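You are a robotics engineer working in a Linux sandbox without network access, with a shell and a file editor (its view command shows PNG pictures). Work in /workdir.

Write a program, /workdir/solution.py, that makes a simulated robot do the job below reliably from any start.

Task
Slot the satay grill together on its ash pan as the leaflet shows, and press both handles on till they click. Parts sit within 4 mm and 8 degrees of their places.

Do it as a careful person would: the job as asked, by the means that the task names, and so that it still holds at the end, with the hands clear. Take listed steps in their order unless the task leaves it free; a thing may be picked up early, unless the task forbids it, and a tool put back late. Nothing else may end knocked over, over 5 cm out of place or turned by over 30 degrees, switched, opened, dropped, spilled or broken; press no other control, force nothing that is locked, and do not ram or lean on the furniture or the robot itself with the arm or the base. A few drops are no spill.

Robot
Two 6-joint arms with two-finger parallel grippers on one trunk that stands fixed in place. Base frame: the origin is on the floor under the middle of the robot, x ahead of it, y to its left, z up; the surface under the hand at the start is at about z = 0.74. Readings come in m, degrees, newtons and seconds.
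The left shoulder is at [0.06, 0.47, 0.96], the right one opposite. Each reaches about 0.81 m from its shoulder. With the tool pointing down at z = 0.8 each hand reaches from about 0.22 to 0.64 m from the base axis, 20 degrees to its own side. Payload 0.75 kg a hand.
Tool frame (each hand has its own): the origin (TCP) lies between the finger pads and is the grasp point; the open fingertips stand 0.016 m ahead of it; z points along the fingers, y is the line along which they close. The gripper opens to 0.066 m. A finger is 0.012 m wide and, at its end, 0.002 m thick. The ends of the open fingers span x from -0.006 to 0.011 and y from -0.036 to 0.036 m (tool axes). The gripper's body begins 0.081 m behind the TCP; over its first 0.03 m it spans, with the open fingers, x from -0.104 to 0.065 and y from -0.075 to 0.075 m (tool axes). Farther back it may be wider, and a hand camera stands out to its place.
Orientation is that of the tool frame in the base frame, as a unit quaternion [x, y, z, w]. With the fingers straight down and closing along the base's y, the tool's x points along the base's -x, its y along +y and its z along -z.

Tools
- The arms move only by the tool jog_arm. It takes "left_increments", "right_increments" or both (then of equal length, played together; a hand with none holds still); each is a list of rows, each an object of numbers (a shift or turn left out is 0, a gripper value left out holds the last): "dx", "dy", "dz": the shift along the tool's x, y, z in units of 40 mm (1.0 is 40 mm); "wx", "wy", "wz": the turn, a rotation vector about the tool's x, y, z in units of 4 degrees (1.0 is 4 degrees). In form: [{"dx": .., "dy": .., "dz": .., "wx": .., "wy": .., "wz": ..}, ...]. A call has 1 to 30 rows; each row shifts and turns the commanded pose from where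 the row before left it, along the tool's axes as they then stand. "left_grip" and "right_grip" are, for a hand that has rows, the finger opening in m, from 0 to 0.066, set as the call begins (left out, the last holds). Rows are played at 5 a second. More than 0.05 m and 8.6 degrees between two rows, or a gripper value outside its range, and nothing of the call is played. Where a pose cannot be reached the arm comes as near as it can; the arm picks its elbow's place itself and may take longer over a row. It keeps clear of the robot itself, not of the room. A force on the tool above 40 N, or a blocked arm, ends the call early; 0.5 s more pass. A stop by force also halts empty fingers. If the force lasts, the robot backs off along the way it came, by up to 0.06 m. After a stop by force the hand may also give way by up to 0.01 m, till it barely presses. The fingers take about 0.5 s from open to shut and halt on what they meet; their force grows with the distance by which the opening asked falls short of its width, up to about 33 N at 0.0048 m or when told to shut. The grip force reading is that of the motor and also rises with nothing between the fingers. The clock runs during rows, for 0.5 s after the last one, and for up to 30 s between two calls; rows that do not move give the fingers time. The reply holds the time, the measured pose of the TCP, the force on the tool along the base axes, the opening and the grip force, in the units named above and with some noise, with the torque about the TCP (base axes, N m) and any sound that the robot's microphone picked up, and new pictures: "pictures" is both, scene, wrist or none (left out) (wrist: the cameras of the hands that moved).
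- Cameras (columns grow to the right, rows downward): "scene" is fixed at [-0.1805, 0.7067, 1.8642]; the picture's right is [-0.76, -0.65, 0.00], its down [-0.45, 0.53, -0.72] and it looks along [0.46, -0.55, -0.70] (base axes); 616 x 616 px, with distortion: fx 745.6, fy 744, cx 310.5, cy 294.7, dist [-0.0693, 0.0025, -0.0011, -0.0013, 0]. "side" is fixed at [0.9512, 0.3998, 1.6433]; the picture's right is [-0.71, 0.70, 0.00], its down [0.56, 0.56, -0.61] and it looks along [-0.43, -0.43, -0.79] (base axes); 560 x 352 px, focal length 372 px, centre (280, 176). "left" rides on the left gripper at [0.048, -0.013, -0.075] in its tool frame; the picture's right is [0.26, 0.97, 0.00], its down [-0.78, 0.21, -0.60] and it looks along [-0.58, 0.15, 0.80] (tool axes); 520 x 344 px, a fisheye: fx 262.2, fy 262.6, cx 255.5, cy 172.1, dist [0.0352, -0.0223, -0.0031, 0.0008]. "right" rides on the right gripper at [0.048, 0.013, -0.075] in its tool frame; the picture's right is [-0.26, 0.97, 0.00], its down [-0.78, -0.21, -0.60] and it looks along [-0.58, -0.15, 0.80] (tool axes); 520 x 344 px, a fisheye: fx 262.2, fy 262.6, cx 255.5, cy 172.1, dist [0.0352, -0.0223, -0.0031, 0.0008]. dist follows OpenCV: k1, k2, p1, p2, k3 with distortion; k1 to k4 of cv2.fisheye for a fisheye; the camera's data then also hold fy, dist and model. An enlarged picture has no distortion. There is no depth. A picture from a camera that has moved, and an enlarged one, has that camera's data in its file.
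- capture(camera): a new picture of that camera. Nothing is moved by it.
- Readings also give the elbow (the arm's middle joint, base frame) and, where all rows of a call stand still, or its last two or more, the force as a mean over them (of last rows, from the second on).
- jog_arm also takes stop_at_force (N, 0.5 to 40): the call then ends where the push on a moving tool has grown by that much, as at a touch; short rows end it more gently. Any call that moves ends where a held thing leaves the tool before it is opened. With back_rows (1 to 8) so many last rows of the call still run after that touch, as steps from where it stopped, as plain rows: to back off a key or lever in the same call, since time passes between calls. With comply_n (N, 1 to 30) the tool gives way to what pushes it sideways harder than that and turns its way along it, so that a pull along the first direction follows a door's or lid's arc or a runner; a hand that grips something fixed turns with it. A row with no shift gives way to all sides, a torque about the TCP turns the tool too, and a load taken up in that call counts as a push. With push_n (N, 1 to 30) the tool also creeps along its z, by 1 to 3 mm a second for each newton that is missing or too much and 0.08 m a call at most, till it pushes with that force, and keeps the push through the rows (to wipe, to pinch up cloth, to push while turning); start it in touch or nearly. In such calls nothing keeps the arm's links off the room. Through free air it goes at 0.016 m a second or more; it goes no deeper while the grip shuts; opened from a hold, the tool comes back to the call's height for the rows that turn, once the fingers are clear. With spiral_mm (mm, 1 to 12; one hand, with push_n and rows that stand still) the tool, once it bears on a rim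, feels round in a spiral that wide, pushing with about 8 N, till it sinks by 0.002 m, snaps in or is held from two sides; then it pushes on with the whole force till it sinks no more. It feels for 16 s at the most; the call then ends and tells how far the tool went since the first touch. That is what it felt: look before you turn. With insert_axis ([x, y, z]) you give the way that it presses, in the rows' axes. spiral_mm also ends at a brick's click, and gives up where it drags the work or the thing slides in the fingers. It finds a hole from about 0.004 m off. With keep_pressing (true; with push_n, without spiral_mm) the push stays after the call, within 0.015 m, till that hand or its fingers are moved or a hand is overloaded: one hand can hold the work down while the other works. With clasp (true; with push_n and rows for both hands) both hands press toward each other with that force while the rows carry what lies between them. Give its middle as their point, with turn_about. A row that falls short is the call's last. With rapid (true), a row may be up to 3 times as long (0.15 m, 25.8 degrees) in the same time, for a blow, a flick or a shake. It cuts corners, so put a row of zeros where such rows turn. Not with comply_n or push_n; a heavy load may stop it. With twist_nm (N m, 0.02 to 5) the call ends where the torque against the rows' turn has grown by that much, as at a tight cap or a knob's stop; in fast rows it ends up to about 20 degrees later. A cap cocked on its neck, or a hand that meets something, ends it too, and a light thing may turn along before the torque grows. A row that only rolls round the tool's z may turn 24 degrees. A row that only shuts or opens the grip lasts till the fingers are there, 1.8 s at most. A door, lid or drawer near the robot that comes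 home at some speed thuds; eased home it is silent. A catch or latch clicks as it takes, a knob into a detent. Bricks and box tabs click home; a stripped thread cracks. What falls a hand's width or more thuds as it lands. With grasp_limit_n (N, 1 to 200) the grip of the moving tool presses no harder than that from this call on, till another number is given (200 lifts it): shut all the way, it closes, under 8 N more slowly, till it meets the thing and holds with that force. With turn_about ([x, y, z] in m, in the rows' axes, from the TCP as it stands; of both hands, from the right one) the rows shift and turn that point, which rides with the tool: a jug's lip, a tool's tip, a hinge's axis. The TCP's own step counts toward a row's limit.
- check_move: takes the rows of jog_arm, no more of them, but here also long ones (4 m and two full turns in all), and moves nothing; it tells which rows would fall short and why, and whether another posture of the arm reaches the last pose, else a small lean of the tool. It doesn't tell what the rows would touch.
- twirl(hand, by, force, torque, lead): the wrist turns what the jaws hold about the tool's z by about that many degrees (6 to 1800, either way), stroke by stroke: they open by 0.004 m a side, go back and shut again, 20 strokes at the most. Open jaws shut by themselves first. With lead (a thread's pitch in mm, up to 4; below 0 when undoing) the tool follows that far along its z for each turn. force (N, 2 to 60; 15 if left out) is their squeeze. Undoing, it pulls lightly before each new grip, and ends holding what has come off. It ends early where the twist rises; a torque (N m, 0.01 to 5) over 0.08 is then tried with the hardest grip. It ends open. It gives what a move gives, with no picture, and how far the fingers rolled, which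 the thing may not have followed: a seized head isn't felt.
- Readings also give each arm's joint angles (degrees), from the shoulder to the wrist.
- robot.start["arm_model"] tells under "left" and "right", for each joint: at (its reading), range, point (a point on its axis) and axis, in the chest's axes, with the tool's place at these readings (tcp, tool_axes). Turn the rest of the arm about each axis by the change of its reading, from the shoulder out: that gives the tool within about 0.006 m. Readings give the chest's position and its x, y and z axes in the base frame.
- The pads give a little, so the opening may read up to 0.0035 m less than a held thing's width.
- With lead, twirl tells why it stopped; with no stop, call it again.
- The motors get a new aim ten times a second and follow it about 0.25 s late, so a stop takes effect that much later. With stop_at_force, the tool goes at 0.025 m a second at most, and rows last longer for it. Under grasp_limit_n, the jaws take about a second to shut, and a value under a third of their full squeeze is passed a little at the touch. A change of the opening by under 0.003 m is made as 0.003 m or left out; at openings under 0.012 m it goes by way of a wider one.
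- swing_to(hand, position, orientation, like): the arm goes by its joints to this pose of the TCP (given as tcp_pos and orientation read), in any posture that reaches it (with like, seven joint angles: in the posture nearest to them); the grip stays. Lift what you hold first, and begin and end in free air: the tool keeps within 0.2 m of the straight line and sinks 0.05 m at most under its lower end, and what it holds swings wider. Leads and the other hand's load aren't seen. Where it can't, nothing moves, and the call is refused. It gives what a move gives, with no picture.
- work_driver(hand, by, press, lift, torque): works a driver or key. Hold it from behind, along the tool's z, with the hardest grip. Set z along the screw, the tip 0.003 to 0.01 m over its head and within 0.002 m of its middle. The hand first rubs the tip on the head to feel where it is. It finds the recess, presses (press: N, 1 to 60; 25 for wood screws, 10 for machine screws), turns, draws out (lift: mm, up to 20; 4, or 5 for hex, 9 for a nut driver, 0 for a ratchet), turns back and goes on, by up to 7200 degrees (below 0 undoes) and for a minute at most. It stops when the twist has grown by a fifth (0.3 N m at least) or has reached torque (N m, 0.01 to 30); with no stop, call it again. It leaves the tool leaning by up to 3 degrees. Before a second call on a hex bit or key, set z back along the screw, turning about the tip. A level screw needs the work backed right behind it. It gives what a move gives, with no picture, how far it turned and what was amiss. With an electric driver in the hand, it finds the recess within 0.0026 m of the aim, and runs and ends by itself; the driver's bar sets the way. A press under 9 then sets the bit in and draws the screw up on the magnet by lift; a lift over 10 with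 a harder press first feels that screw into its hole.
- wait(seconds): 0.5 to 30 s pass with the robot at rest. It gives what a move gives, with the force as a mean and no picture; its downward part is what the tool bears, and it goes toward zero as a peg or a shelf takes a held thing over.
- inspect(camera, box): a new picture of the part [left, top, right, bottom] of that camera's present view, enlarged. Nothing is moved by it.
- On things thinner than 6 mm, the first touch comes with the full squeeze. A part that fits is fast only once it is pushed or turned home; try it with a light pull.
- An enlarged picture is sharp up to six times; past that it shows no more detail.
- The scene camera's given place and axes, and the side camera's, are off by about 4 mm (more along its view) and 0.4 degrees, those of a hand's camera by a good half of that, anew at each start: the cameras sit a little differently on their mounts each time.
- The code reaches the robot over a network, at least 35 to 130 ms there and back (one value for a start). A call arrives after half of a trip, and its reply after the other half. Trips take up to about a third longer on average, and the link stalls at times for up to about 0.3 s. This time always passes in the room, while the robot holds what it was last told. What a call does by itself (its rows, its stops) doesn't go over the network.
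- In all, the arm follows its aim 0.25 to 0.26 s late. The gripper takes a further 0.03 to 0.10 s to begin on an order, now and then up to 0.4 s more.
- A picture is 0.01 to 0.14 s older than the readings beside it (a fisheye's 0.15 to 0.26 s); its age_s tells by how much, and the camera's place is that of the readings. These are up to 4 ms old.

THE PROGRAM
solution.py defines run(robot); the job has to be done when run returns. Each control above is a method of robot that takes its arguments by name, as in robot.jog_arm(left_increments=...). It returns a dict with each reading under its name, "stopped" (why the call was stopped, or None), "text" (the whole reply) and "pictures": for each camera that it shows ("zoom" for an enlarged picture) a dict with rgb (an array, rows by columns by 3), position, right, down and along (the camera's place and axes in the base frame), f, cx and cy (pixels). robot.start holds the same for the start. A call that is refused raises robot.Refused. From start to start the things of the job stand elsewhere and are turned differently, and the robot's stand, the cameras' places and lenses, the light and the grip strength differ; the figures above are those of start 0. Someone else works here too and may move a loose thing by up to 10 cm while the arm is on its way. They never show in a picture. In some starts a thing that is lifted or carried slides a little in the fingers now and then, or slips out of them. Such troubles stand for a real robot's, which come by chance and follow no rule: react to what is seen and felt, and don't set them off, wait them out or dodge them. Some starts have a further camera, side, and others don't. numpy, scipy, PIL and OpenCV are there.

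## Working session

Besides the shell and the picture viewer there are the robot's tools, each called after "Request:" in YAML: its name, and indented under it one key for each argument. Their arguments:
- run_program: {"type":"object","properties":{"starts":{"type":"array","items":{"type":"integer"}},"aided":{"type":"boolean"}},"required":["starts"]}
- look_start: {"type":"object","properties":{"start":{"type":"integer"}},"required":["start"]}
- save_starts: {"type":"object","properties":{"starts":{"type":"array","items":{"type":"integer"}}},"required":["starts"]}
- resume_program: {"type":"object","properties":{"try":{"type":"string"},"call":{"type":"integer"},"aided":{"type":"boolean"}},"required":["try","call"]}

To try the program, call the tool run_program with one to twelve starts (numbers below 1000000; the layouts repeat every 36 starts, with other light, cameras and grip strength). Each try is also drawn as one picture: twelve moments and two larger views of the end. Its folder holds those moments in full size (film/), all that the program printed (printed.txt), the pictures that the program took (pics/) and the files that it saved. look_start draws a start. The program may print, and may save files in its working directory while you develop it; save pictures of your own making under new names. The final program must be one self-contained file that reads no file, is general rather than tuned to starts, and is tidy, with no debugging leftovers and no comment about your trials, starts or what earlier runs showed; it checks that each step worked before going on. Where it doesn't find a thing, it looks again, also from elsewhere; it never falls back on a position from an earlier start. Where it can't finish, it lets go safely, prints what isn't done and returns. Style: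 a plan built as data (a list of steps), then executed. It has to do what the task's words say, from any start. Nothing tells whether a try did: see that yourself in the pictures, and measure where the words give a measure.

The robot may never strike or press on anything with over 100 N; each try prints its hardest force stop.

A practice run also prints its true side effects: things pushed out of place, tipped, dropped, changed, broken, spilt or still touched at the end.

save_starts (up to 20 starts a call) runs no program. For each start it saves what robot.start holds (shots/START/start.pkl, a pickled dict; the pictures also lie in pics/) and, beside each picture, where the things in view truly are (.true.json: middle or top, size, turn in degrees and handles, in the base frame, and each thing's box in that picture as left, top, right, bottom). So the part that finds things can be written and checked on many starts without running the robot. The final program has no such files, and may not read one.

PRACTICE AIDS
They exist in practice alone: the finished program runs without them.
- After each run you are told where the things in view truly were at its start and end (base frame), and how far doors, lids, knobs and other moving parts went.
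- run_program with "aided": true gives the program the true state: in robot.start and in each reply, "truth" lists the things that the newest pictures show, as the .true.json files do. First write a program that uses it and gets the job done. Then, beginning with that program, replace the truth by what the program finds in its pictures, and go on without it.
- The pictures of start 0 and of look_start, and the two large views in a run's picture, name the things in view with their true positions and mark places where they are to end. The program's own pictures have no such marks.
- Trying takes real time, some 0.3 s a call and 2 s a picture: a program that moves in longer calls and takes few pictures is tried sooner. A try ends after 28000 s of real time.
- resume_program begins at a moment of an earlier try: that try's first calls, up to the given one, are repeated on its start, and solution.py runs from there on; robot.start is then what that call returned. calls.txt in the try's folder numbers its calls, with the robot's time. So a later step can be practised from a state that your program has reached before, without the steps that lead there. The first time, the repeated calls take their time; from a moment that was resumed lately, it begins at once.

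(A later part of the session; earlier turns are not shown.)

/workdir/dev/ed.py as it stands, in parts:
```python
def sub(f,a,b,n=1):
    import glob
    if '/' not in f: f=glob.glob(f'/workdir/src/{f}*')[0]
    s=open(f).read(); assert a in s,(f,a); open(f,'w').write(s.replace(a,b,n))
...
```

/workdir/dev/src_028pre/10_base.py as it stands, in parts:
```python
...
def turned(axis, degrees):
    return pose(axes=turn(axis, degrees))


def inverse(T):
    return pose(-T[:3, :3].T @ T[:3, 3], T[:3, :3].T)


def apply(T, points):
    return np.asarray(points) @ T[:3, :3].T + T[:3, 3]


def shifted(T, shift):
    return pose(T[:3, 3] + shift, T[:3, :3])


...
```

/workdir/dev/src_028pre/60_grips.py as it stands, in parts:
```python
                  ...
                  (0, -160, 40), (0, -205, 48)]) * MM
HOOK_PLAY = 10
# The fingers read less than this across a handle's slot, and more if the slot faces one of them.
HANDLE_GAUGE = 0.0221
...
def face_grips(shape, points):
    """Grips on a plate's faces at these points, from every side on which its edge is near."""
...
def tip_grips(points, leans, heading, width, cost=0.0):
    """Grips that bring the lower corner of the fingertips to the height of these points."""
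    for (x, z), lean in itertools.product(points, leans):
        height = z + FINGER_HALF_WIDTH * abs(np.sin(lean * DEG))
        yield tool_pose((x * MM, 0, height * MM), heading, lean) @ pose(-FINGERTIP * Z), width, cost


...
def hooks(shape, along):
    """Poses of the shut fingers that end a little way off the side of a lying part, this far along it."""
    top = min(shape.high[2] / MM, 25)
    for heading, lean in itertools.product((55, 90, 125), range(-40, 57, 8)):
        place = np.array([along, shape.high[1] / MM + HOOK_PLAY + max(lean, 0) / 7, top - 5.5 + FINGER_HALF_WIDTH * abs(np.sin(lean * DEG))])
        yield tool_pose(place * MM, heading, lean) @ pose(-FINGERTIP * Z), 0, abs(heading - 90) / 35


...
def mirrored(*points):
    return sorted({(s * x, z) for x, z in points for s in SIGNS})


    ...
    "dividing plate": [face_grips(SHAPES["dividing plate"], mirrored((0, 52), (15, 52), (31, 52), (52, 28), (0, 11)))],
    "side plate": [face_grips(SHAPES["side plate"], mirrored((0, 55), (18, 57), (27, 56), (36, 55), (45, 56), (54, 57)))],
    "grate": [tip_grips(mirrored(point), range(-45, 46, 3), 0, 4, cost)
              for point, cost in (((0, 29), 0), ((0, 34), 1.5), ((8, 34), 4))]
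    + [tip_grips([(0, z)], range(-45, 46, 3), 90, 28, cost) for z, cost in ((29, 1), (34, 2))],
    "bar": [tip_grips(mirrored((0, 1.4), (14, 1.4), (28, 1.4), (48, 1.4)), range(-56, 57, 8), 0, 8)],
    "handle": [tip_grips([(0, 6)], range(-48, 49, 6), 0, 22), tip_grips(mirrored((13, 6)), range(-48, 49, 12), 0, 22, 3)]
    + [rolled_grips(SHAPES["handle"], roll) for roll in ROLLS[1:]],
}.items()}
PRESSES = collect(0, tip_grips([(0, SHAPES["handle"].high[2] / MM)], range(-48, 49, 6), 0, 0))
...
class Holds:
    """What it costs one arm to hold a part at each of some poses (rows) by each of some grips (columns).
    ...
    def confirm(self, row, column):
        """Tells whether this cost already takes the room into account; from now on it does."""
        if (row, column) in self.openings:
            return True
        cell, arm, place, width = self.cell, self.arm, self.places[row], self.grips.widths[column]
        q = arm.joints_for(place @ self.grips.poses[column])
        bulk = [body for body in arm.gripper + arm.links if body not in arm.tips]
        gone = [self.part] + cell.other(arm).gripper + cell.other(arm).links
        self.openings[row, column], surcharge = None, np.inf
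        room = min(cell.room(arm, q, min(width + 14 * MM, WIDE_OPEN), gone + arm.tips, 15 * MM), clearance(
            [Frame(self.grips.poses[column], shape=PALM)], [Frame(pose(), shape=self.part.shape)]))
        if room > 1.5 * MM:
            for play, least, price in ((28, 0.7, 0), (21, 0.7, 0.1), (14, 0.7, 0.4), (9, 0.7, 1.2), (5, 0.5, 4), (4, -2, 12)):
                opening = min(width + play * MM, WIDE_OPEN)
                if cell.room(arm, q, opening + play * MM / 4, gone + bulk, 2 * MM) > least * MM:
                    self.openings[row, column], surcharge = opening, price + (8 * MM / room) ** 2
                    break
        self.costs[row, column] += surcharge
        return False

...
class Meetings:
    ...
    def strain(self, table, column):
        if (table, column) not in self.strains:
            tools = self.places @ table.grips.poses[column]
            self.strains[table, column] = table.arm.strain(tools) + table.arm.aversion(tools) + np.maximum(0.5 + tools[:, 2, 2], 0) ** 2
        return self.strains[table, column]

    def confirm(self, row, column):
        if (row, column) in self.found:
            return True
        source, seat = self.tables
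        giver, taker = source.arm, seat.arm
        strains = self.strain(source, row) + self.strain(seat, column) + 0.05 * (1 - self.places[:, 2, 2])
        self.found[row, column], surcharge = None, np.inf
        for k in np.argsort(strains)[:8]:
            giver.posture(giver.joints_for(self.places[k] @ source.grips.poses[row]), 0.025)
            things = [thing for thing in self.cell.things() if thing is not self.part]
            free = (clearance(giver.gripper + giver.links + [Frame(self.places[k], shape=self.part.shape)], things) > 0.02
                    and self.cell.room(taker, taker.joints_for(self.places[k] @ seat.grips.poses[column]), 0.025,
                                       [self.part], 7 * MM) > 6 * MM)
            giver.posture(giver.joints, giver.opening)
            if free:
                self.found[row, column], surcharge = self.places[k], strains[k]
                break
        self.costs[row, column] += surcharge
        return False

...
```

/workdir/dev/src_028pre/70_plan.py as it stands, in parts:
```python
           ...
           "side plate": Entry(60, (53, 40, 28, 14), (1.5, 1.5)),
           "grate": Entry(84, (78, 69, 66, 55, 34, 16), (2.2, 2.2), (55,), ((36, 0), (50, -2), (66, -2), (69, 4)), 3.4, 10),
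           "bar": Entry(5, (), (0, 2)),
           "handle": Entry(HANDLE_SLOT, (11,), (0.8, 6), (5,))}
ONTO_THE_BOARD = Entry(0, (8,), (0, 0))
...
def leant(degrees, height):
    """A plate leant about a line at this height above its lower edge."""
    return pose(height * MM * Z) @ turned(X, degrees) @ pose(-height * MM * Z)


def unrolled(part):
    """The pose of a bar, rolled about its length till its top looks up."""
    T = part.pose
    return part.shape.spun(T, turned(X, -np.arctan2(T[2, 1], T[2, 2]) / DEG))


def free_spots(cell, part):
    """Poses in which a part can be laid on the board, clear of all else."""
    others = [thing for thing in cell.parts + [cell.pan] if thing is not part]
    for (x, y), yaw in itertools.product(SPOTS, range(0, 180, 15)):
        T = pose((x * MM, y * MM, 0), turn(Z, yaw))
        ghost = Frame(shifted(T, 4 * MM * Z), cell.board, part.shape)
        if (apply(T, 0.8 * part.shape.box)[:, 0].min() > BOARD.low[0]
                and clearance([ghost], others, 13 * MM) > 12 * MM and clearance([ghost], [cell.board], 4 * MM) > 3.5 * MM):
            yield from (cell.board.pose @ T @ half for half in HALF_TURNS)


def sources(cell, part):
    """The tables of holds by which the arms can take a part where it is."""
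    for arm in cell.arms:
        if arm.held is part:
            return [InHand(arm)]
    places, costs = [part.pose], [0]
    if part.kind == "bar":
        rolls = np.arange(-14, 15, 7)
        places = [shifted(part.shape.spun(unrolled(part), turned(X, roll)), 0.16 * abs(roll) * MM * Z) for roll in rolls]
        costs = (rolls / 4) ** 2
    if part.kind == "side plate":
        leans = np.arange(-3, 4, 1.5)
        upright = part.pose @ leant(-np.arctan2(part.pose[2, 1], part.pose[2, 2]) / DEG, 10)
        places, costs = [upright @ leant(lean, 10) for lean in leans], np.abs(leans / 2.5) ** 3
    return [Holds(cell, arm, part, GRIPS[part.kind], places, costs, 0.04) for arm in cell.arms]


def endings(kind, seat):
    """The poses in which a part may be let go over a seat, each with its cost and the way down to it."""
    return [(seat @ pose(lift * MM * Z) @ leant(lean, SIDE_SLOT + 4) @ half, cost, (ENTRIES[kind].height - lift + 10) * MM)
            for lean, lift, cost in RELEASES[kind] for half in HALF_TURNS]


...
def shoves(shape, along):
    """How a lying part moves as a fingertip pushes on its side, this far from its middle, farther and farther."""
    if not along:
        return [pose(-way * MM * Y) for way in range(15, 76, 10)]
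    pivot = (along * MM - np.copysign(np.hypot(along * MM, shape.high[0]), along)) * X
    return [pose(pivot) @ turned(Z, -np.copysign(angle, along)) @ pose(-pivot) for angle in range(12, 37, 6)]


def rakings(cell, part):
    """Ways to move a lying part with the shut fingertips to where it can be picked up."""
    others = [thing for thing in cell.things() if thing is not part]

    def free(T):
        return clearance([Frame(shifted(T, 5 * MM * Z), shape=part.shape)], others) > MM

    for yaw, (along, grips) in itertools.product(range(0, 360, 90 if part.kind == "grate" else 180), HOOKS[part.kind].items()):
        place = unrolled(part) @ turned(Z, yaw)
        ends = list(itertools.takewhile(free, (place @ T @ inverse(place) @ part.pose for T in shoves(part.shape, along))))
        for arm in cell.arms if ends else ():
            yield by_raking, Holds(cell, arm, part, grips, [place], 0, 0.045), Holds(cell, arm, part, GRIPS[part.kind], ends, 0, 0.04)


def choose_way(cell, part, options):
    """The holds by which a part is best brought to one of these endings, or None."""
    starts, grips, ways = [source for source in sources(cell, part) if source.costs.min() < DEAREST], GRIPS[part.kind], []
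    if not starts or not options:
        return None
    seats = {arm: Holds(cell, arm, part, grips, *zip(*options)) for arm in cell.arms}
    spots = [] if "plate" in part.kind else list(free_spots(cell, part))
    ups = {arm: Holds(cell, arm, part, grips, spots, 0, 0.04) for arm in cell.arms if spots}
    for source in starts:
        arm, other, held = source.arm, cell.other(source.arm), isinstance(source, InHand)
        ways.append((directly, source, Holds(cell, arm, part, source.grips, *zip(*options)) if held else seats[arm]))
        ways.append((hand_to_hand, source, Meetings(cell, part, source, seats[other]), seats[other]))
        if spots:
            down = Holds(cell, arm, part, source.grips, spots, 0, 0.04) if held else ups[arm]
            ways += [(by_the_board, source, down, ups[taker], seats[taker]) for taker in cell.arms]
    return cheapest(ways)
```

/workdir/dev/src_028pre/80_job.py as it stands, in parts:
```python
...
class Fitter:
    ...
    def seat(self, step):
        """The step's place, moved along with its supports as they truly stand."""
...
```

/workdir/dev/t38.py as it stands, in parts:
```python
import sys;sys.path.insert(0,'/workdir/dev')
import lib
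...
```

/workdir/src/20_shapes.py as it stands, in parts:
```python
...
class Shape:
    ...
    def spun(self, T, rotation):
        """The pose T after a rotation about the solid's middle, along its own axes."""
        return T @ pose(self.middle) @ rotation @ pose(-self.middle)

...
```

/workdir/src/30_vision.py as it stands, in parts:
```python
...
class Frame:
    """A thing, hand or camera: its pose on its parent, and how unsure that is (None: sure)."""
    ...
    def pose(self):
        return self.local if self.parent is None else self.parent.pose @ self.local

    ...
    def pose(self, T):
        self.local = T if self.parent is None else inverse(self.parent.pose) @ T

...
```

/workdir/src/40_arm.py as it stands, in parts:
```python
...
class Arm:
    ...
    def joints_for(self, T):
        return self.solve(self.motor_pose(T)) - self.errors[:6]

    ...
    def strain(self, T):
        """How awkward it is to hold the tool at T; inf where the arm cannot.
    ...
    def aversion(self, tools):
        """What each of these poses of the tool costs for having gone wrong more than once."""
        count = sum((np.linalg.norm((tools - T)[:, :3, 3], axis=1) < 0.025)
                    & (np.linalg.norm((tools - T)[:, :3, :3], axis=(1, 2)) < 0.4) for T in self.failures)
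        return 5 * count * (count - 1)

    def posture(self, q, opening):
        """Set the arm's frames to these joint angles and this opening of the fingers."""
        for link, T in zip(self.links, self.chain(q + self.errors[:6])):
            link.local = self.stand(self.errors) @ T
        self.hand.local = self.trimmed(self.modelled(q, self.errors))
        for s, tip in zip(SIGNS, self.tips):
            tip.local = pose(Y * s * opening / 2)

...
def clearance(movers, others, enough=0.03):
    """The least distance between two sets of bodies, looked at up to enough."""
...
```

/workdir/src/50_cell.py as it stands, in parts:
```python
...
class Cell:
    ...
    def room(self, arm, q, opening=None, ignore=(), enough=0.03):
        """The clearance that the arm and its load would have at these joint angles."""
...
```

```bash
cd /workdir && cat > /tmp/e3.py <<'EOF'
import sys; sys.path.insert(0,'/workdir/dev')
from ed import *
sub('60','''    top = min(shape.high[2] / MM, 25)
    for heading, lean in itertools.product((55, 90, 125), range(-40, 57, 8)):
        place = np.array([along, shape.high[1] / MM + HOOK_PLAY + max(lean, 0) / 7, top - 5.5 + FINGER_HALF_WIDTH * abs(np.sin(lean * DEG))])
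''','''    side, top = shape.high[1] / MM, min(shape.high[2] / MM, 25)
    for heading, lean in itertools.product((55, 90, 125), range(-40, 57, 8)):
        height = top - 5.5 + FINGER_HALF_WIDTH * abs(np.sin(lean * DEG))
        place = np.array([along, side + HOOK_PLAY + max(lean, 0) / 7, height])
''')
sub('60','''    "side plate": [face_grips(SHAPES["side plate"], mirrored((0, 55), (18, 57), (27, 56), (36, 55), (45, 56), (54, 57)))],
''','''    "side plate": [face_grips(SHAPES["side plate"],
                              mirrored((0, 55), (18, 57), (27, 56), (36, 55), (45, 56), (54, 57)))],
''')
sub('60','''    "handle": [tip_grips([(0, 6)], range(-48, 49, 6), 0, 22), tip_grips(mirrored((13, 6)), range(-48, 49, 12), 0, 22, 3)]
''','''    "handle": [tip_grips([(0, 6)], range(-48, 49, 6), 0, 22),
               tip_grips(mirrored((13, 6)), range(-48, 49, 12), 0, 22, 3)]
''')
sub('60','''            for play, least, price in ((28, 0.7, 0), (21, 0.7, 0.1), (14, 0.7, 0.4), (9, 0.7, 1.2), (5, 0.5, 4), (4, -2, 12)):
''','''            for play, least, price in PLAYS:
''')
sub('60','''HOOK_PLAY = 10
''','''# By how much the fingers may open beyond a part's width, the room they need then, and what that costs.
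PLAYS = [(28, 0.7, 0), (21, 0.7, 0.1), (14, 0.7, 0.4), (9, 0.7, 1.2), (5, 0.5, 4), (4, -2, 12)]
HOOK_PLAY = 10
''')
sub('60','''            tools = self.places @ table.grips.poses[column]
            self.strains[table, column] = table.arm.strain(tools) + table.arm.aversion(tools) + np.maximum(0.5 + tools[:, 2, 2], 0) ** 2
''','''            arm, tools = table.arm, self.places @ table.grips.poses[column]
            upturned = np.maximum(0.5 + tools[:, 2, 2], 0)
            self.strains[table, column] = arm.strain(tools) + arm.aversion(tools) + upturned ** 2
''')
sub('60','''            giver.posture(giver.joints_for(self.places[k] @ source.grips.poses[row]), 0.025)
            things = [thing for thing in self.cell.things() if thing is not self.part]
            free = (clearance(giver.gripper + giver.links + [Frame(self.places[k], shape=self.part.shape)], things) > 0.02
                    and self.cell.room(taker, taker.joints_for(self.places[k] @ seat.grips.poses[column]), 0.025,
                                       [self.part], 7 * MM) > 6 * MM)
            giver.posture(giver.joints, giver.opening)
            if free:
                self.found[row, column], surcharge = self.places[k], strains[k]
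''','''            place = self.places[k]
            giver.posture(giver.joints_for(place @ source.grips.poses[row]), 0.025)
            q = taker.joints_for(place @ seat.grips.poses[column])
            free = (clearance(giver.gripper + giver.links + [Frame(place, shape=self.part.shape)], things) > 0.02
                    and self.cell.room(taker, q, 0.025, [self.part], 7 * MM) > 6 * MM)
            giver.posture(giver.joints, giver.opening)
            if free:
                self.found[row, column], surcharge = place, strains[k]
''')
sub('60','''        self.found[row, column], surcharge = None, np.inf
        for k in np.argsort(strains)[:8]:
''','''        things = [thing for thing in self.cell.things() if thing is not self.part]
        self.found[row, column], surcharge = None, np.inf
        for k in np.argsort(strains)[:8]:
''')
sub('70','''           "grate": Entry(84, (78, 69, 66, 55, 34, 16), (2.2, 2.2), (55,), ((36, 0), (50, -2), (66, -2), (69, 4)), 3.4, 10),
''','''           "grate": Entry(84, (78, 69, 66, 55, 34, 16), (2.2, 2.2), looks=(55,),
                          swerve=((36, 0), (50, -2), (66, -2), (69, 4)), play=3.4, drop=10),
''')
sub('70','''(11,), (0.8, 6), (5,))}''','''(11,), (0.8, 6), looks=(5,))}''')
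sub('70','''        if (apply(T, 0.8 * part.shape.box)[:, 0].min() > BOARD.low[0]
                and clearance([ghost], others, 13 * MM) > 12 * MM and clearance([ghost], [cell.board], 4 * MM) > 3.5 * MM):
''','''        if (apply(T, 0.8 * part.shape.box)[:, 0].min() > BOARD.low[0]
                and clearance([ghost], others, 13 * MM) > 12 * MM
                and clearance([ghost], [cell.board], 4 * MM) > 3.5 * MM):
''')
sub('70','''        rolls = np.arange(-14, 15, 7)
        places = [shifted(part.shape.spun(unrolled(part), turned(X, roll)), 0.16 * abs(roll) * MM * Z) for roll in rolls]
''','''        rolls, flat = np.arange(-14, 15, 7), unrolled(part)
        places = [shifted(part.shape.spun(flat, turned(X, roll)), 0.16 * abs(roll) * MM * Z) for roll in rolls]
''')
sub('70','''    return [(seat @ pose(lift * MM * Z) @ leant(lean, SIDE_SLOT + 4) @ half, cost, (ENTRIES[kind].height - lift + 10) * MM)
''','''    top = ENTRIES[kind].height + 10
    return [(seat @ pose(lift * MM * Z) @ leant(lean, SIDE_SLOT + 4) @ half, cost, (top - lift) * MM)
''')
sub('70','''    for yaw, (along, grips) in itertools.product(range(0, 360, 90 if part.kind == "grate" else 180), HOOKS[part.kind].items()):
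        place = unrolled(part) @ turned(Z, yaw)
        ends = list(itertools.takewhile(free, (place @ T @ inverse(place) @ part.pose for T in shoves(part.shape, along))))
        for arm in cell.arms if ends else ():
            yield by_raking, Holds(cell, arm, part, grips, [place], 0, 0.045), Holds(cell, arm, part, GRIPS[part.kind], ends, 0, 0.04)
''','''    yaws = range(0, 360, 90 if part.kind == "grate" else 180)
    for yaw, (along, grips) in itertools.product(yaws, HOOKS[part.kind].items()):
        place = unrolled(part) @ turned(Z, yaw)
        moved = (place @ T @ inverse(place) @ part.pose for T in shoves(part.shape, along))
        ends = list(itertools.takewhile(free, moved))
        for arm in cell.arms if ends else ():
            hook = Holds(cell, arm, part, grips, [place], 0, 0.045)
            yield by_raking, hook, Holds(cell, arm, part, GRIPS[part.kind], ends, 0, 0.04)
''')
sub('70','''    starts, grips, ways = [source for source in sources(cell, part) if source.costs.min() < DEAREST], GRIPS[part.kind], []
    if not starts or not options:
        return None
''','''    starts = [source for source in sources(cell, part) if source.costs.min() < DEAREST]
    if not starts or not options:
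        return None
    grips, ways = GRIPS[part.kind], []
''')
EOF
python3 /tmp/e3.py; awk 'length>120 && !/^ *(if .*: )?log\(/ {print FILENAME": "FNR": "length}' src/[1-6]*.py src/70*; cat src/75_stock.py src/78_descent.py
```

```text
# -------------------------------------------------------------------------- the stock

# Middles of the patches of the table that are searched for parts: where they are laid out, all of it
# strip by strip, and around a point.
RIGHT_HALF = [(-0.1, -0.21), (0.08, -0.21), (0.08, -0.38), (-0.1, -0.38)]
STRIPS = [list(itertools.product((-0.13, 0.13), ys)) for ys in ((-0.1, 0.1), (-0.48, -0.3), (0.3, 0.42))]
AROUND = np.array([(-0.05, -0.04), (0.05, 0), (-0.03, 0.05)])
PATCH = np.array([(x, y, 0.01) for x in np.linspace(-0.1, 0.1, 5) for y in np.linspace(-0.1, 0.1, 5)])


class Stock:
    """Keeps track of the parts that lie about."""

    def __init__(self, cell, fitted):
        self.cell, self.fitted = cell, fitted

    def loose(self, kind=None):
        taken = [*self.fitted.values(), *(arm.held for arm in self.cell.arms)]
        return [part for part in self.cell.parts if part not in taken and kind in (None, part.kind)]

    def missing(self):
        return KIT - Counter(part.kind for part in self.cell.parts)

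    def peer(self, points, direction=Z, urge=4):
        """A lasting view of some points by the nearer free hand, from about this direction."""
        cell = self.cell
        arm = min(cell.arms, key=lambda arm: (arm.held is not None, np.linalg.norm(arm.shoulder - points.mean(0))))
        cell.aim_camera(arm, points, lambda d: urge * (1 - d @ direction))
        arm.rest()
        view = cell.picture(arm.name)
        cell.measure([view], [arm], {})
        return view.frozen(cell.limbs(), HAND_DOUBT)

    def overview(self, centres):
        """Lasting views of the surroundings of some points by the fixed cameras, with the hands out of the way."""
        cell = self.cell
        cell.withdraw()
        return [cell.close_up(name, centre, 0.16).frozen(cell.limbs(), FIXED_DOUBT)
                for centre in centres for name in cell.fixed_cameras]

    def retrieve(self, part, likely):
        """Find a large part that has fallen by its edges alone, given some likely poses. Tells whether it could."""
        cell, back = self.cell, inverse(part.parent.pose)
        places = list(falls(part, [thing for thing in cell.things() if thing is not part], 250))
        part.pose = places[0]
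        box = apply(part.pose, part.shape.box)
        views = [self.peer(box, unit(Z + 0.5 * s * Y)) for s in SIGNS] + self.overview([box.mean(0)])
        refit(views, cell.things(), part, [(10, back @ T, spread(2, 3)) for T in likely]
              + [(0, back @ T, carried(spread(8, 10), pose(-part.shape.middle))) for T in places], guesses=40, rounds=5)
        log('retrieve', round(part.seen), round(part.match, 2), mmdeg(untwist(part.pose)))
        snap('retrieve', views, cell.things())
        return part.match > (0.5 if any(gap(T, part.pose)[0] < 0.01 for T in likely) else 0.63)

    def search(self, patches, height):
        """Look these patches over up to a height, forget the parts that are gone from there, and find those that are missing."""
        cell = self.cell
        centres = apply(cell.board.pose, np.c_[patches, np.zeros(len(patches))])
        views = [self.peer(centre + PATCH) for centre in centres] + self.overview(centres)
        for part in self.loose():
            before, part.doubt = part.local, level_doubt(part.pose, 1.5, 1)
            fit(views, cell.things(), [part], [part])
            if part.seen > 10 and part.match < 0.35:
                log('forget', part.kind, part.pose[:3, 3] / MM, part.seen, part.match)
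                cell.parts.remove(part)
            part.local = before
        low = np.maximum(centres.min(0) - (0.15, 0.15, 0.012), cell.table.pose[:3, 3] + TABLE.low - 0.02)
        for kind in ("grate", "side plate", "end plate", "dividing plate", "handle", "bar"):
            if self.missing()[kind]:
                self.gather(Hunt(kind, views, cell.things(), low, centres.max(0) + (0.19, 0.19, height)))
        snap('stock', views[:4], cell.things())

    def gather(self, hunt):
        """Take the parts that a search turns up into the stock."""
        for _ in range(self.missing()[hunt.kind] + 6):
            part = self.missing()[hunt.kind] and hunt.next(self.peer)
            if part:
                part.attach(self.cell.board)
                self.cell.parts.append(part)
                if part.kind == "handle":
                    self.find_slot(part, hunt.views)

    def find_slot(self, handle, views):
        """Roll a handle's model till its slot is where the real one is; look at its sides if need be."""
        cell, odds = self.cell, []
        for T in sorted((handle.shape.spun(handle.pose, roll) for roll in ROLLS), key=lambda T: T[2, 2]):
            shades, fitting = slot_shades(views, cell.things(), T), abs(T[:3, 2] @ handle.pose[:3, 2]) > 0.7
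            if T[2, 2] < 0.7 and (np.median(shades) > 0.1 if shades else fitting):
                view = self.peer(apply(T, np.outer((-15, 0, 15), X * MM)), unit(np.copysign(1, T[2, 1]) * T[:3, 1] - T[:3, 2]), 8)
                shades = slot_shades([view], cell.things(), T) or shades
            log('slot', round(T[2, 2], 2), fitting, np.array(shades))
            slotted = np.sign(np.median(shades) - (0.12 if fitting else 0.3)) if shades else 0
            odds.append((2 * slotted + fitting + 0.5 * T[2, 2], T))
            if odds[-1][0] > 2:
                break
        handle.pose = best(odds)

    def complete(self, near=None):
        """Find the parts that are not known: round a point if one is given, and farther afield while any lack."""
        first = (RIGHT_HALF, 0.05) if near is None else (AROUND + apply(inverse(self.cell.board.pose), near)[:2], 0.125)
        rounds = [first, (RIGHT_HALF, 0.05), (AROUND + np.multiply(NEST, MM), 0.125)] + [(strip, 0.05) for strip in STRIPS]
        for patches, height in rounds:
            if self.missing():
                self.search(patches, height)
# ----------------------------------------------------------------------- letting down

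class Descent:
    """Lets the part in a hand down between its guides. Heights are in millimetres above the goal."""

    def __init__(self, arm, goal, entry, inward=0 * Y):
        self.arm, self.part, self.goal, self.entry, self.inward = arm, arm.held, goal, entry, inward
        self.bias, self.width, self.sweep = np.zeros(6), arm.opening, np.array(entry.wiggle, float)

    def height(self):
        return (self.part.pose - self.goal)[2, 3] / MM

    def station(self, height):
        """Where the part is to be at a height. Near full stretch it swerves by leaning a little."""
        plain, grip = shifted(self.goal, height * MM * Z), inverse(self.part.local)
        T = shifted(plain, np.interp(height, *zip(*self.entry.swerve)) * MM * self.inward)
        stretch = self.arm.stretch(plain @ grip)
        return pose(T[:3, 3], (self.arm.leant_to(T @ grip, stretch, 0.9 * (stretch > EASY_REACH)) @ self.part.local)[:3, :3])

    def tool(self, height):
        return self.station(height) @ twist(self.bias) @ inverse(self.part.local)

    def line_up(self):
        """Bring the part right over its guides. Each try comes from above, so that no joint sticks."""
        arm, height = self.arm, self.entry.height + 5
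        for attempt in range(5):
            above = self.tool(height + 7)
            path = arm.line(above, 0.007) + arm.line(self.tool(height), 0.004, above)
            arm.follow(path, free=attempt == 0)
            miss = untwist(inverse(self.station(height)) @ self.part.pose)
            log('  line', mmdeg(miss))
            if np.hypot(miss[0], abs(miss[1]) + abs(miss[5]) * self.part.shape.high[0]) < 1.5 * MM and abs(miss[2]) < 3.5 * MM:
                return
            self.bias -= miss * (0.7, 0.7, 0.4, 0.5, 0.5, 0.7) * (attempt > 0)

    def pried(self):
        """Tells whether the part hangs on one side, so that it twists the fingers apart."""
        return self.arm.opening > self.width + 1.1 * MM

    def caught(self, height):
        log('  down', round(height), mmdeg(untwist(inverse(self.goal) @ self.part.pose)), self.arm.reply[self.arm.name + '_force'])
        return self.height() > max(height, 0) + 2.2

    def wiggle(self, height, size):
        """Move the part in small loops round its line while it bears on an edge. Tells whether the robot stopped short.

        Near full stretch the loops are made by tilting it.
        """
        arm, grip, middle = self.arm, inverse(self.part.local), self.tool(height - size)
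        nudges = np.array([twist(e) for e in np.sqrt(spread((1, 1, 2), 0.3))])
        q = arm.joints_for(middle)
        rates = arm.joints_for(middle @ self.part.local @ nudges @ grip) - q
        if q[2] < STRAIGHT_ELBOW:
            rates = rates - rates[:, 1:3] @ np.linalg.pinv(rates[2:, 1:3]) @ rates[2:]
        phases = np.linspace(0, 4 * np.pi, 27)[1:]
        drift = (self.part.pose - self.station(height))[:2, 3] @ self.goal[:2, :2] / MM
        loops = size * np.c_[np.cos(phases), np.sin(phases)] * self.sweep - np.clip(0.7 * drift, -2.5, 2.5)
        return arm.follow(q + np.minimum(1.6 * np.sin(phases / 4), 1)[:, None] * loops @ rates[:2], free=False)

    def lower(self, floor):
        """Go down to a height, and wiggle the part where it catches. Tells whether it got there."""
        for height in [h for h in self.entry.checks if floor + 2 < h < self.height()] + [floor]:
            if self.arm.follow(self.arm.line(self.tool(height), 0.004), free=False) or self.pried():
                return False
            sizes = [1.5, 1]
            while self.caught(height):
                if not sizes or self.pried() or self.wiggle(height, sizes.pop()):
                    return False
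        return True

    def relieve(self, wholly):
        """Lift the part off what it has caught on, or wholly out of its guides."""
        rise = max(self.entry.height + 10 - self.height(), 10) if wholly or self.pried() else 10
        self.arm.follow(self.arm.line(shifted(self.arm.hand.pose, rise * MM * Z), 0.005), free=False)
```

```bash
cd /workdir && sed -n 1,260p src/80_job.py
```

```text
# ----------------------------------------------------------------------------- the job

def misplacement(part, T):
    """How far a part is from a pose, and by what angle, whichever way round it may be."""
    middle = pose(part.shape.middle)
    return min((gap(part.pose @ middle @ same, T @ middle) for same in SAME[part.kind]), key=lambda miss: miss[1])


def slip_doubt(part, millimetres=1.5, degrees=2.5):
    """Doubt about a part that may have slid and turned between the pads."""
    return carried(spread((millimetres, 0.4, millimetres), (0.8, degrees, 0.8)), part.local)


class Fitter:
    """Carries out the steps of the plan."""

    def __init__(self, robot):
        self.cell, self.fitted = Cell(robot), {}
        self.stock = Stock(self.cell, self.fitted)
        self.work, self.origin, self.tried, self.clicked, self.draws = None, None, None, set(), 0

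    def prepare(self):
        cell = self.cell
        cell.withdraw()
        cell.find_board()
        for arm in cell.arms:
            cell.calibrate(arm)
            cell.withdraw()
        self.stock.complete()

    # Where a part belongs.

    def place(self, step):
        return self.cell.pan.pose @ pose(np.multiply(step.place, MM), turn(Z, step.yaw))

    def misfit(self, name):
        return misplacement(self.fitted[name], self.place(STEPS[name]))

    def seat(self, step):
        """The step's place, moved along with its supports as they truly stand."""
        place = self.place(step)
        if not step.supports:
            return place
        points, shifts = [], []
        for name in step.supports:
            support, due = self.fitted[name], self.place(STEPS[name])
            stands = min((support.pose @ half for half in HALF_TURNS), key=lambda T: gap(T, due)[1])
            if len(step.supports) == 1:
                return stands @ inverse(due) @ place
            point = np.clip(apply(inverse(due) @ place, ENTRIES[step.kind].height * MM * Z), support.shape.low, support.shape.high)
            points.append((apply(due, point) - place[:3, 3]) * (1, 1, 0))
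            shifts.append(apply(stands, point) - apply(due, point))
        yaw = np.cross(points, shifts)[:, 2].sum() / np.square(points).sum()
        return shifted(place, np.mean(shifts, 0) * (1, 1, 0)) @ turned(Z, yaw / DEG)

    def engaged(self, step, part):
        """Tells whether a part is already between the guides of the step's seat."""
        x, y, z = (apply(inverse(self.place(step)) @ part.pose, part.shape.middle) - part.shape.middle) / MM
        near = np.hypot(x, y) < 8 and -3 < z < ENTRIES[step.kind].height - 3.5
        return part in self.clicked or near and misplacement(part, self.place(step))[1] < 9

    def on_the_grill(self, part):
        x, y, _ = apply(inverse(self.cell.pan.pose) @ part.pose, part.shape.middle)
        return abs(x) < PAN.high[0] and abs(y) < PAN.high[1]

    # Looking.

    def observe(self, arms, part, doubt, centre, others=()):
        """Measure these hands, a part, and the fitted parts that matter to it. Tells whether the part was seen."""
        cell, before = self.cell, part.local
        views = cell.look(arms, centre, max(0.075, 0.6 * np.linalg.norm(part.shape.high - part.shape.low)) + 0.02)
        doubts = {self.fitted[name]: spread((1.2, 0.5, 0.4), (1.0, 0.3, 0.5)) for name in others}
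        cell.measure(views, arms, {**doubts, part: doubt, cell.pan: level_doubt(cell.pan.pose, 0.2, 0.05, 0.01, 0.01)})
        if part.match < 0.6:
            first = part.local, part.seen, part.match
            part.local, part.doubt = before, 16 * doubt
            fit(views, cell.bodies(), [part], [part], guesses=80, rounds=5)
            if part.match < first[2] + 0.1:
                part.local, part.seen, part.match = first
        if part.kind == "bar":
            refit(views, cell.bodies(), part, [(3 * (x == 0), part.local @ pose(x * MM * X), doubt + spread((4, 0, 0), 0))
                                               for x in range(-96, 97, 8)])
        log('  see', part.kind, round(part.seen), round(part.match, 2), mmdeg(untwist(inverse(before) @ part.local)), [(round(v.seen), round(v.match, 2)) for v in views], 'trim', *[(arm.hand.pose - arm.modelled(arm.joints, arm.errors))[:3, 3] / MM for arm in arms])
        snap(part.kind, views, cell.bodies())
        return part.match > 0.45

    def lose(self, part, likely=None):
        """Seek a part that is not where it was thought to be. One that was let fall comes with its likely poses."""
        log('LOST', part.kind)
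        last_place = part.pose[:3, 3]
        if likely is None or part.kind in SMALL or not self.stock.retrieve(part, likely):
            self.cell.parts.remove(part)
            self.work = None
            self.stock.complete(last_place)

    # Handling.

    def pinch(self, hold):
        """Shut the fingers; open them again unless they have met the expected width. Tells whether they have."""
        arm = hold.arm
        arm.rest(4, grip=0)
        log('grasp', arm.name, hold.part.kind, arm.opening / MM, mmdeg(untwist(inverse(arm.hand.pose) @ hold.where @ hold.grip)))
        holding = max(hold.width - 4 * MM, hold.width / 2) < arm.opening < hold.width + 4 * MM
        if not holding:
            arm.rest(3, grip=hold.opening)
        return holding

    def take_over(self, hold):
        """Note that a part is now between the pads, which have lined it up."""
        arm, part = hold.arm, hold.part
        miss = untwist(inverse(arm.hand.pose) @ hold.where @ hold.grip)
        part.parent, part.local = arm.hand, twist(miss * (1, 0, 1, 0, 1, 0)) @ inverse(hold.grip)
        arm.held, arm.held_width, self.work = part, hold.width, part

    def release(self, arm, opening, gently=False):
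        """Let go; gently, the part first comes to rest between the loosened fingers."""
        if arm.held.parent is arm.hand:
            arm.held.attach(self.cell.board)
        arm.held = None
        if gently:
            arm.rest(4, grip=arm.held_width + 3.5 * MM)
        arm.rest(3, grip=opening)

    def back_away(self, arm, direction):
        """Move straight on till the hand and its load are clear or the arm is at its end. Tells whether it could.

        A nearly straight elbow keeps its angle meanwhile; the hand leans a little instead.
        """
        start, way = arm.hand.pose, 0

        def station(length):
            T, stretch = shifted(start, length * direction), arm.stretch(start)
            return arm.leant_to(T, stretch if stretch > EASY_REACH else min(arm.stretch(T), EASY_REACH), 70 * length)

        for length in np.arange(0.004, 0.16, 0.004):
            if arm.strain(station(length)) > max(12, 1.2 * arm.strain(start)):
                break
            way = length
            if all(self.cell.room(arm, arm.joints_for(station(way)), opening, enough=0.02) >= 0.02 for opening in (0, None)):
                break
        arm.follow([arm.joints_for(station(share * way)) for share in eased(way / 0.01)], free=False)
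        return gap(arm.hand.pose, station(way))[0] < 0.01

    def close_in(self, hold, direction, watchers, doubt):
        """Bring the open fingers round a part, looking on the way.

        Gives the hold as it has then to be, or None if the part has to be sought anew.
        Where a fingertip lands on something too soon, it tries again a little to either side.
        """
        cell, arm, part = self.cell, hold.arm, hold.part
        offset = inverse(part.pose) @ hold.where
        opening = min(hold.opening + 2 * abs((inverse(offset @ hold.grip) @ hold.grip)[1, 3]), WIDE_OPEN)
        cell.travel(arm, arm.joints_for(shifted(hold.where @ hold.grip, 0.045 * direction)), grip=opening)
        if not self.observe([arm] + watchers, part, doubt, apply(part.pose, part.shape.middle)):
            return None
        tool = part.pose @ offset @ hold.grip
        if max(np.divide(gap(tool, hold.where @ hold.grip), (0.008, 6))) > 1 + 2 * len(watchers):
            if part.kind in HOOKS and not watchers:
                return None
            raise Trouble(f"the {part.kind} has moved")
        cell.glide(arm, shifted(tool, 0.033 * direction), 0.012, 3 * MM, tries=4)
        for aside in (0, 2.5, -2.5, 4.5, -4.5):
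            aim = tool @ pose(aside * MM * Y)
            arm.follow(arm.line(shifted(aim, 11 * MM * direction), 0.01), free=False)
            cell.glide(arm, aim, 0.005, 2 * MM, tries=2, free=False)
            if (arm.hand.pose - tool)[:3, 3] @ direction < 3.5 * MM:
                break
        return hold._replace(where=part.pose @ offset)

    def pick(self, step, hold):
        arm, part, out = hold.arm, hold.part, way_out(hold.where @ hold.grip)
        final = self.close_in(hold, out, [], level_doubt(part.pose, 2, 2, 0.4, 0.6))
        if final is None:
            return self.lose(part)
        engaged = self.engaged(step, part)
        if not engaged:
            self.origin = part.pose
        if not self.pinch(final):
            self.back_away(arm, out)
            if part.kind in HOOKS and not engaged:
                self.lose(part)
            raise Trouble(f"the {arm.name} hand does not get hold of the {part.kind}")
        self.take_over(final)
        rolled = part.kind == "handle" and (arm.opening > HANDLE_GAUGE) != (hold.width > HANDLE_GAUGE)
        if not engaged and not self.back_away(arm, Z):
            arm.follow(arm.line(final.where @ hold.grip, 0.005), free=False)
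            self.release(arm, hold.opening)
            part.pose = self.origin
            raise Trouble(f"the {part.kind} does not come loose")
        if rolled and not engaged:
            self.start_afresh(step)
            raise Trouble("the handle's slot is not on the side where it seemed to be")

    def hand_over(self, hold):
        cell, part, taker = self.cell, hold.part, hold.arm
        giver = cell.other(taker)
        cell.travel(giver, giver.joints_for(hold.where @ inverse(part.local)))
        giver.rest()
        final = self.close_in(hold._replace(where=part.pose), -(part.pose @ hold.grip)[:3, 2], [giver], slip_doubt(part))
        if final is None:
            raise Trouble(f"the {part.kind} is not seen in the {giver.name} hand")
        if not self.pinch(final):
            self.back_away(taker, -taker.hand.pose[:3, 2])
            raise Trouble(f"the {taker.name} hand does not get hold of the {part.kind}")
        self.take_over(final)
        self.release(giver, giver.held_width + 0.022)
        self.back_away(giver, -giver.hand.pose[:3, 2])

    def put_down(self, hold):
        cell, arm, part = self.cell, hold.arm, hold.part
        cell.travel(arm, arm.joints_for(shifted(hold.where, 0.025 * Z) @ hold.grip))
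        self.observe([arm], part, slip_doubt(part), part.pose[:3, 3])
        Descent(arm, hold.where, ONTO_THE_BOARD).lower(-1.5)
        self.release(arm, hold.opening)
        part.pose = hold.where
        self.back_away(arm, way_out(arm.hand.pose))

    def put_in(self, step, hold):
        """Bring the held part over its seat, line it up by sight, let it down, and let go."""
        cell, arm, part = self.cell, hold.arm, hold.part
        watcher, offset, entry = cell.other(arm), inverse(self.seat(step)) @ hold.where, ENTRIES[step.kind]
        lift, inward = offset[2, 3] * Z, -np.sign(step.place[1]) * cell.pan.pose[:3, 1]
        descent, arm.heard_click = Descent(arm, shifted(hold.where, -lift), entry, inward), False
        engaged = self.engaged(step, part)
        if not engaged:
            cell.travel(arm, arm.joints_for(descent.tool(entry.height + 14)))
            arm.rest()
        lower_edges = apply(part.pose, part.shape.skin[part.shape.skin[:, 2] < 0.02][::4])
        arms = [arm, watcher][:1 + cell.aim_camera(watcher, lower_edges, lambda d: 5 * (d[:, 2] - 0.6) ** 2,
                                                   [arm.joints_for(hold.where @ hold.grip)])]
        for attempt in range(6):
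            seen = self.observe(arms, part, slip_doubt(part), descent.station(entry.height)[:3, 3], step.supports)
            engaged = (engaged or attempt > 0) and seen and self.engaged(step, part)
            descent.goal = shifted((self.place(step) if engaged else self.seat(step)) @ offset, -lift)
            if not engaged:
                if not seen or max(np.divide(gap(inverse(part.local), hold.grip), (0.008, 6))) > 1:
                    raise Trouble(f"the {part.kind} has slid in the fingers")
                descent.line_up()
            if step.name in SIDE_PLATES:
                # A cross plate that leans slips into its slot only under a wide sweep.
                descent.sweep[0] = np.clip(max(self.misfit(name)[1] for name in step.supports), entry.wiggle[0], 4.5)
            looks = [h for h in entry.looks if lift[2] / MM < h < descent.height() - 5]
            arrived = descent.lower(max(looks, default=lift[2] / MM - 1.5))
            if arrived and not looks or arm.heard_click or descent.height() < entry.drop:
                break
            if not arrived:
                descent.relieve(wholly=attempt == 2)
        else:
            raise Trouble(f"the {step.name} does not go in")
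        arm.rest(2)
        self.release(arm, hold.opening, gently=step.name in CROSS_PLATES)
        part.pose = min((self.place(step) @ half for half in HALF_TURNS), key=lambda T: gap(T, descent.goal)[1])
        self.back_away(arm, way_out(arm.hand.pose))
        self.verify(step, part, arms)

    def approach(self, hold, doubt):
        """Close in on a thing from above; for a hold without width, with shut fingers."""
        self.tried = hold
        final = self.close_in(hold if hold.width else hold._replace(opening=0), Z, [], doubt)
        if final is None:
```

```bash
cd /workdir && sed -n 261,500p src/80_job.py
```

```text
            if hold.part in self.cell.parts:
                self.lose(hold.part)
            raise Trouble(f"the {hold.part.kind} is not seen where it was")
        return final

    def reach_for(self, thing, grips, doubt):
        """Bring whichever hand has it easier to one of these grips on a thing."""
        tables = [Holds(self.cell, arm, thing, grips, [thing.pose], 0, 0.045) for arm in self.cell.arms]
        holds = cheapest([(directly, table, table) for table in tables])
        if not holds:
            raise Trouble(f"no hand reaches the {thing.kind}")
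        return self.approach(holds[0], doubt)

    def rake(self, hook, end):
        """Move a part that no grip reaches to where one does, with the shut fingertips hooked on its side."""
        arm, part, tip = hook.arm, hook.part, apply(hook.grip, FINGERTIP)
        moved = apply(inverse(hook.where) @ end.where @ inverse(part.pose) @ hook.where, (tip[0], part.shape.high[1] + 2 * MM, 0))
        hook = self.approach(hook, level_doubt(part.pose, 2, 2, 0.4, 0.6))
        start, direction = hook.where @ hook.grip, -hook.where[:3, 1]
        path = arm.line(shifted(start, (tip - moved)[1] * direction), 0.005, start)
        arm.follow([path[0], *itertools.takewhile(lambda q: self.cell.room(arm, q, ignore=[part]) > 0, path)], free=False)
        arm.follow(arm.line(shifted(arm.hand.pose, 0.04 * Z - 0.008 * direction), 0.01), free=False)
        part.pose = end.where
        self.lose(part)

    def draw_board(self, distance):
        """Pinch an empty rack and draw the board's left end this much nearer, bearing a part of its weight."""
        cell, board = self.cell, self.cell.board
        hold = self.reach_for(board, RACK_GRIPS, level_doubt(board.pose, 0.5, 0.05, 0.01, 0.01))
        arm, start = hold.arm, board.pose

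        def swung(way):
            return start @ pose(BOARD_PIVOT) @ turned(Z, way / (RACK - BOARD_PIVOT)[1] / DEG) @ pose(-BOARD_PIVOT)

        stopped, gone, force = not self.pinch(hold), 0, 9
        while not stopped and gone < distance and force < 23:
            stopped = arm.push(swung(gone + 4 * MM) @ hold.grip, 0.55 * Z - X, [force] * 2)
            before, gone = gone, (apply(start @ hold.grip, FINGERTIP) - apply(arm.hand.pose, FINGERTIP))[0]
            log('  swing', round(force, 1), round(gone / MM, 1), arm.reply[arm.name + '_force'])
            force += np.clip(2 - 0.5 * (gone - before) / MM, -1, 2)
        arm.rest(2)
        arm.rest(3, grip=hold.opening)
        self.back_away(arm, Z)
        cell.follow_board([swung(share * gone) for share in np.linspace(0, 1, 5)])

    def bring_board_near(self):
        """Swing the board nearer if its far half is beyond the arms."""
        first = self.cell.table.pose[0, 3]
        while self.draws < 2:
            excess = self.cell.board.pose[0, 3] - max(FARTHEST_BOARD, first - LONGEST_DRAW)
            if excess < 0.012:
                return
            self.draws += 1
            self.draw_board(excess * (1 - RACK[1] / BOARD_PIVOT[1]))

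    def press(self, step, handle):
        """Press on a handle's top with the shut fingertips, harder and harder, till it clicks."""
        hold = self.reach_for(handle, PRESSES, spread(1.5, 1.5))
        arm = hold.arm
        arm.heard_click = False
        for force in range(8, 37, 4):
            stopped = arm.push(hold.where @ hold.grip, -Z, [force - 2, force, force])
            sunk = apply(inverse(hold.where) @ arm.hand.pose, FINGERTIP) - apply(hold.grip, FINGERTIP)
            log('  press', force, sunk / MM, arm.reply[arm.name + '_force'])
            if stopped or arm.heard_click or np.abs(sunk).max() > 8 * MM:
                break
        arm.rest(2)
        self.back_away(arm, Z)
        arm.rest(2, grip=WIDE_OPEN)
        self.verify(step, handle, [arm])

    def verify(self, step, part, arms):
        """See whether a part that the first of these hands has just left sits in its place."""
        if arms[0].heard_click and step.kind == "handle":
            self.clicked.add(part)
        if not self.observe(arms, part, spread(1.5, 1.5), apply(part.pose, part.shape.middle), step.supports):
            return self.lose(part, [shifted(self.place(step), h * MM * Z) for h in np.arange(0, ENTRIES[step.kind].height, 6)])
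        distance, angle = misplacement(part, self.place(step))
        log('PLACED', step.name, '%.1f mm %.1f deg' % (distance / MM, angle), mmdeg(untwist(inverse(self.cell.pan.pose) @ part.pose))[:3])
        straight = angle < (1.5 if step.name in CROSS_PLATES and SIDE_PLATES[0] not in self.fitted else 4)
        if straight and distance < ENTRIES[step.kind].play * MM and (part in self.clicked or step.kind != "handle"):
            self.fitted[step.name], self.work = part, None

    def resting_places(self, part):
        """Endings at which a part can be left for a while."""
        if "plate" in part.kind:
            return [(self.origin @ half, 0, 0.04) for half in HALF_TURNS]
        rolls = zip(ROLLS, (0, 15, 15, 15) if part.kind == "handle" else (0,))
        return [(part.shape.spun(T, roll), cost, 0.04) for T, (roll, cost) in itertools.product(free_spots(self.cell, part), rolls)]

    def pass_on(self, hold):
        """Hand the held part over, or lay it down, as this hold asks."""
        arm = hold.arm if hold.arm.held else self.cell.other(hold.arm)
        if self.cell.room(arm, arm.joints) < 0.01:
            self.back_away(arm, Z)
        (self.put_down if arm is hold.arm else self.hand_over)(hold)

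    def advance(self, step):
        """Do the next thing that brings a part for this step nearer to its seat."""
        if step.supports and not self.work:
            self.bring_board_near()
        cell, place = self.cell, self.place(step)
        if not self.work and not self.stock.loose(step.kind):
            self.stock.complete()
        loose = self.stock.loose(step.kind)
        part = self.work or next((p for p in loose if misplacement(p, place)[0] < 0.018), None)
        part = part or easiest(cell, [p for p in loose if self.on_the_grill(p)], DEAREST)
        for most in (DEAR, DEAREST):
            part = part or easiest(cell, loose, most)
            holds = not part and step.kind in HOOKS and cheapest([way for p in loose for way in rakings(cell, p)], most)
            if holds:
                return self.rake(*holds)
        if not part:
            raise Trouble(f"no {step.kind} is within reach")
        engaged = self.engaged(step, part)
        if engaged and step.kind == "handle" and part in loose and part not in self.clicked:
            return self.press(step, part)
        holds = choose_way(cell, part, [ending for ending in endings(step.kind, self.seat(step))
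                                        if not engaged or gap(ending[0], part.pose)[1] < 90])
        last = holds and len(holds) == 1
        if not holds and not ("plate" in step.kind and part in loose):
            holds = choose_way(cell, part, self.resting_places(part))
        if not holds:
            raise Trouble(f"the {step.kind} cannot be brought to its place")
        self.tried = holds[0]
        if last:
            return self.put_in(step, holds[0])
        return self.pick(step, holds[0]) if part in loose else self.pass_on(holds[0])

    def recover(self, step):
        """After a trouble: get the hands free, and take note of what has slipped out of them."""
        for arm in self.cell.arms:
            part = arm.held
            if part and arm.opening < 0.4 * arm.held_width:
                self.release(arm, 0.02)
                self.back_away(arm, Z)
                below = [T for T in (self.origin, self.seat(step)) if np.linalg.norm((T - part.pose)[:2, 3]) < 0.03]
                if part.kind in SMALL and below:
                    part.pose = below[0]
                else:
                    self.lose(part, below)
            elif self.cell.room(arm, arm.joints) < 0.01:
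                self.back_away(arm, Z)

    def start_afresh(self, step):
        """Lay aside the part that keeps giving trouble, and find it anew."""
        self.put_back()
        parts = [part for part in self.stock.loose(step.kind) if not self.engaged(step, part)]
        if parts and not any(arm.held for arm in self.cell.arms):
            self.lose(self.tried.part if self.tried and self.tried.part in parts else parts[0])

    def carry_out(self, step):
        troubles, troubled = 0, False
        log('STEP', step.name, 't', self.cell.arms[0].reply['t'])
        for arm in self.cell.arms:
            arm.failures.clear()
        for _ in range(36):
            dump(self, f'state_{len(_R[0].log) - 1}.pkl')
            try:
                if troubled:
                    self.recover(step)
                    if troubles % 3 == 0 and step.kind in HOOKS:
                        self.start_afresh(step)
                troubled, self.tried = False, None
                self.advance(step)
            except Trouble as trouble:
                log('TROUBLE', trouble)
                troubles, troubled = troubles + 1, True
                if troubles > 8:
                    raise
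                print(f"Trying the {step.name} again: {trouble}.")
                if self.tried:
                    self.tried.arm.failures.append(self.tried.where @ self.tried.grip)
            if step.name in self.fitted:
                return
        raise Trouble(f"the {step.name} does not come to sit")

    def audit(self):
        """Look the whole grill over; steps whose parts have left their places count as not done."""
        cell = self.cell
        for arm in cell.arms:
            cell.aim_camera(arm, apply(cell.pan.pose, PATCH * (0.5, 0.5, 0) + (0, arm.side * 0.04, 0.1)),
                            lambda d: 5 * (d[:, 2] - 0.8) ** 2)
        views = cell.look(cell.arms, apply(cell.pan.pose, 0.06 * Z), 0.17)
        cell.measure(views, cell.arms, {part: spread(1.2, 1) for part in self.fitted.values()})
        snap('audit', views, cell.bodies())
        for name, part in list(self.fitted.items()):
            distance, angle = self.misfit(name)
            log('AUDIT', name, round(part.seen), round(part.match, 2), '%.1f mm %.1f deg' % (distance / MM, angle))
            gone = part.kind in SMALL and part.seen > 20 and part.match < 0.35
            if distance > (2 + ENTRIES[part.kind].play / 2) * MM or angle > 6.5 or gone:
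                del self.fitted[name]

    def put_back(self):
        """Bring a part that is still in a hand to where it can be left."""
        for _ in range(4):
            holds = any(arm.held for arm in self.cell.arms) and choose_way(self.cell, self.work, self.resting_places(self.work))
            if holds:
                self.pass_on(holds[0])

    def let_go(self):
        """Set a part that is still in a hand down on whatever is under it."""
        for arm in self.cell.arms:
            if arm.held:
                stations = [shifted(arm.hand.pose, -depth * Z) for depth in np.arange(0, 0.4, 0.002)]
                touch = next((T for T in stations if self.cell.room(arm, arm.joints_for(T)) < MM), stations[0])
                arm.follow(arm.line(touch, 0.008), free=False)
                self.release(arm, min(arm.held_width + 0.014, WIDE_OPEN))
                self.back_away(arm, way_out(arm.hand.pose))


def run(robot):
    fitter = Fitter(robot)

    def assemble():
        fitter.prepare()
        for _ in range(3):
            steps = [step for step in PLAN if step.name not in fitter.fitted]
            for step in steps:
                fitter.carry_out(step)
            if steps:
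                fitter.audit()

    for stage in (assemble, fitter.put_back, fitter.let_go, fitter.cell.withdraw):
        try:
            stage()
        except (Trouble, robot.Refused) as trouble:
            print("Trouble:", trouble)
    undone = [step.name for step in PLAN if step.name not in fitter.fitted]
    print("Not in place: " + ", ".join(undone) if undone else "The grill is together and both handles have clicked.")
```

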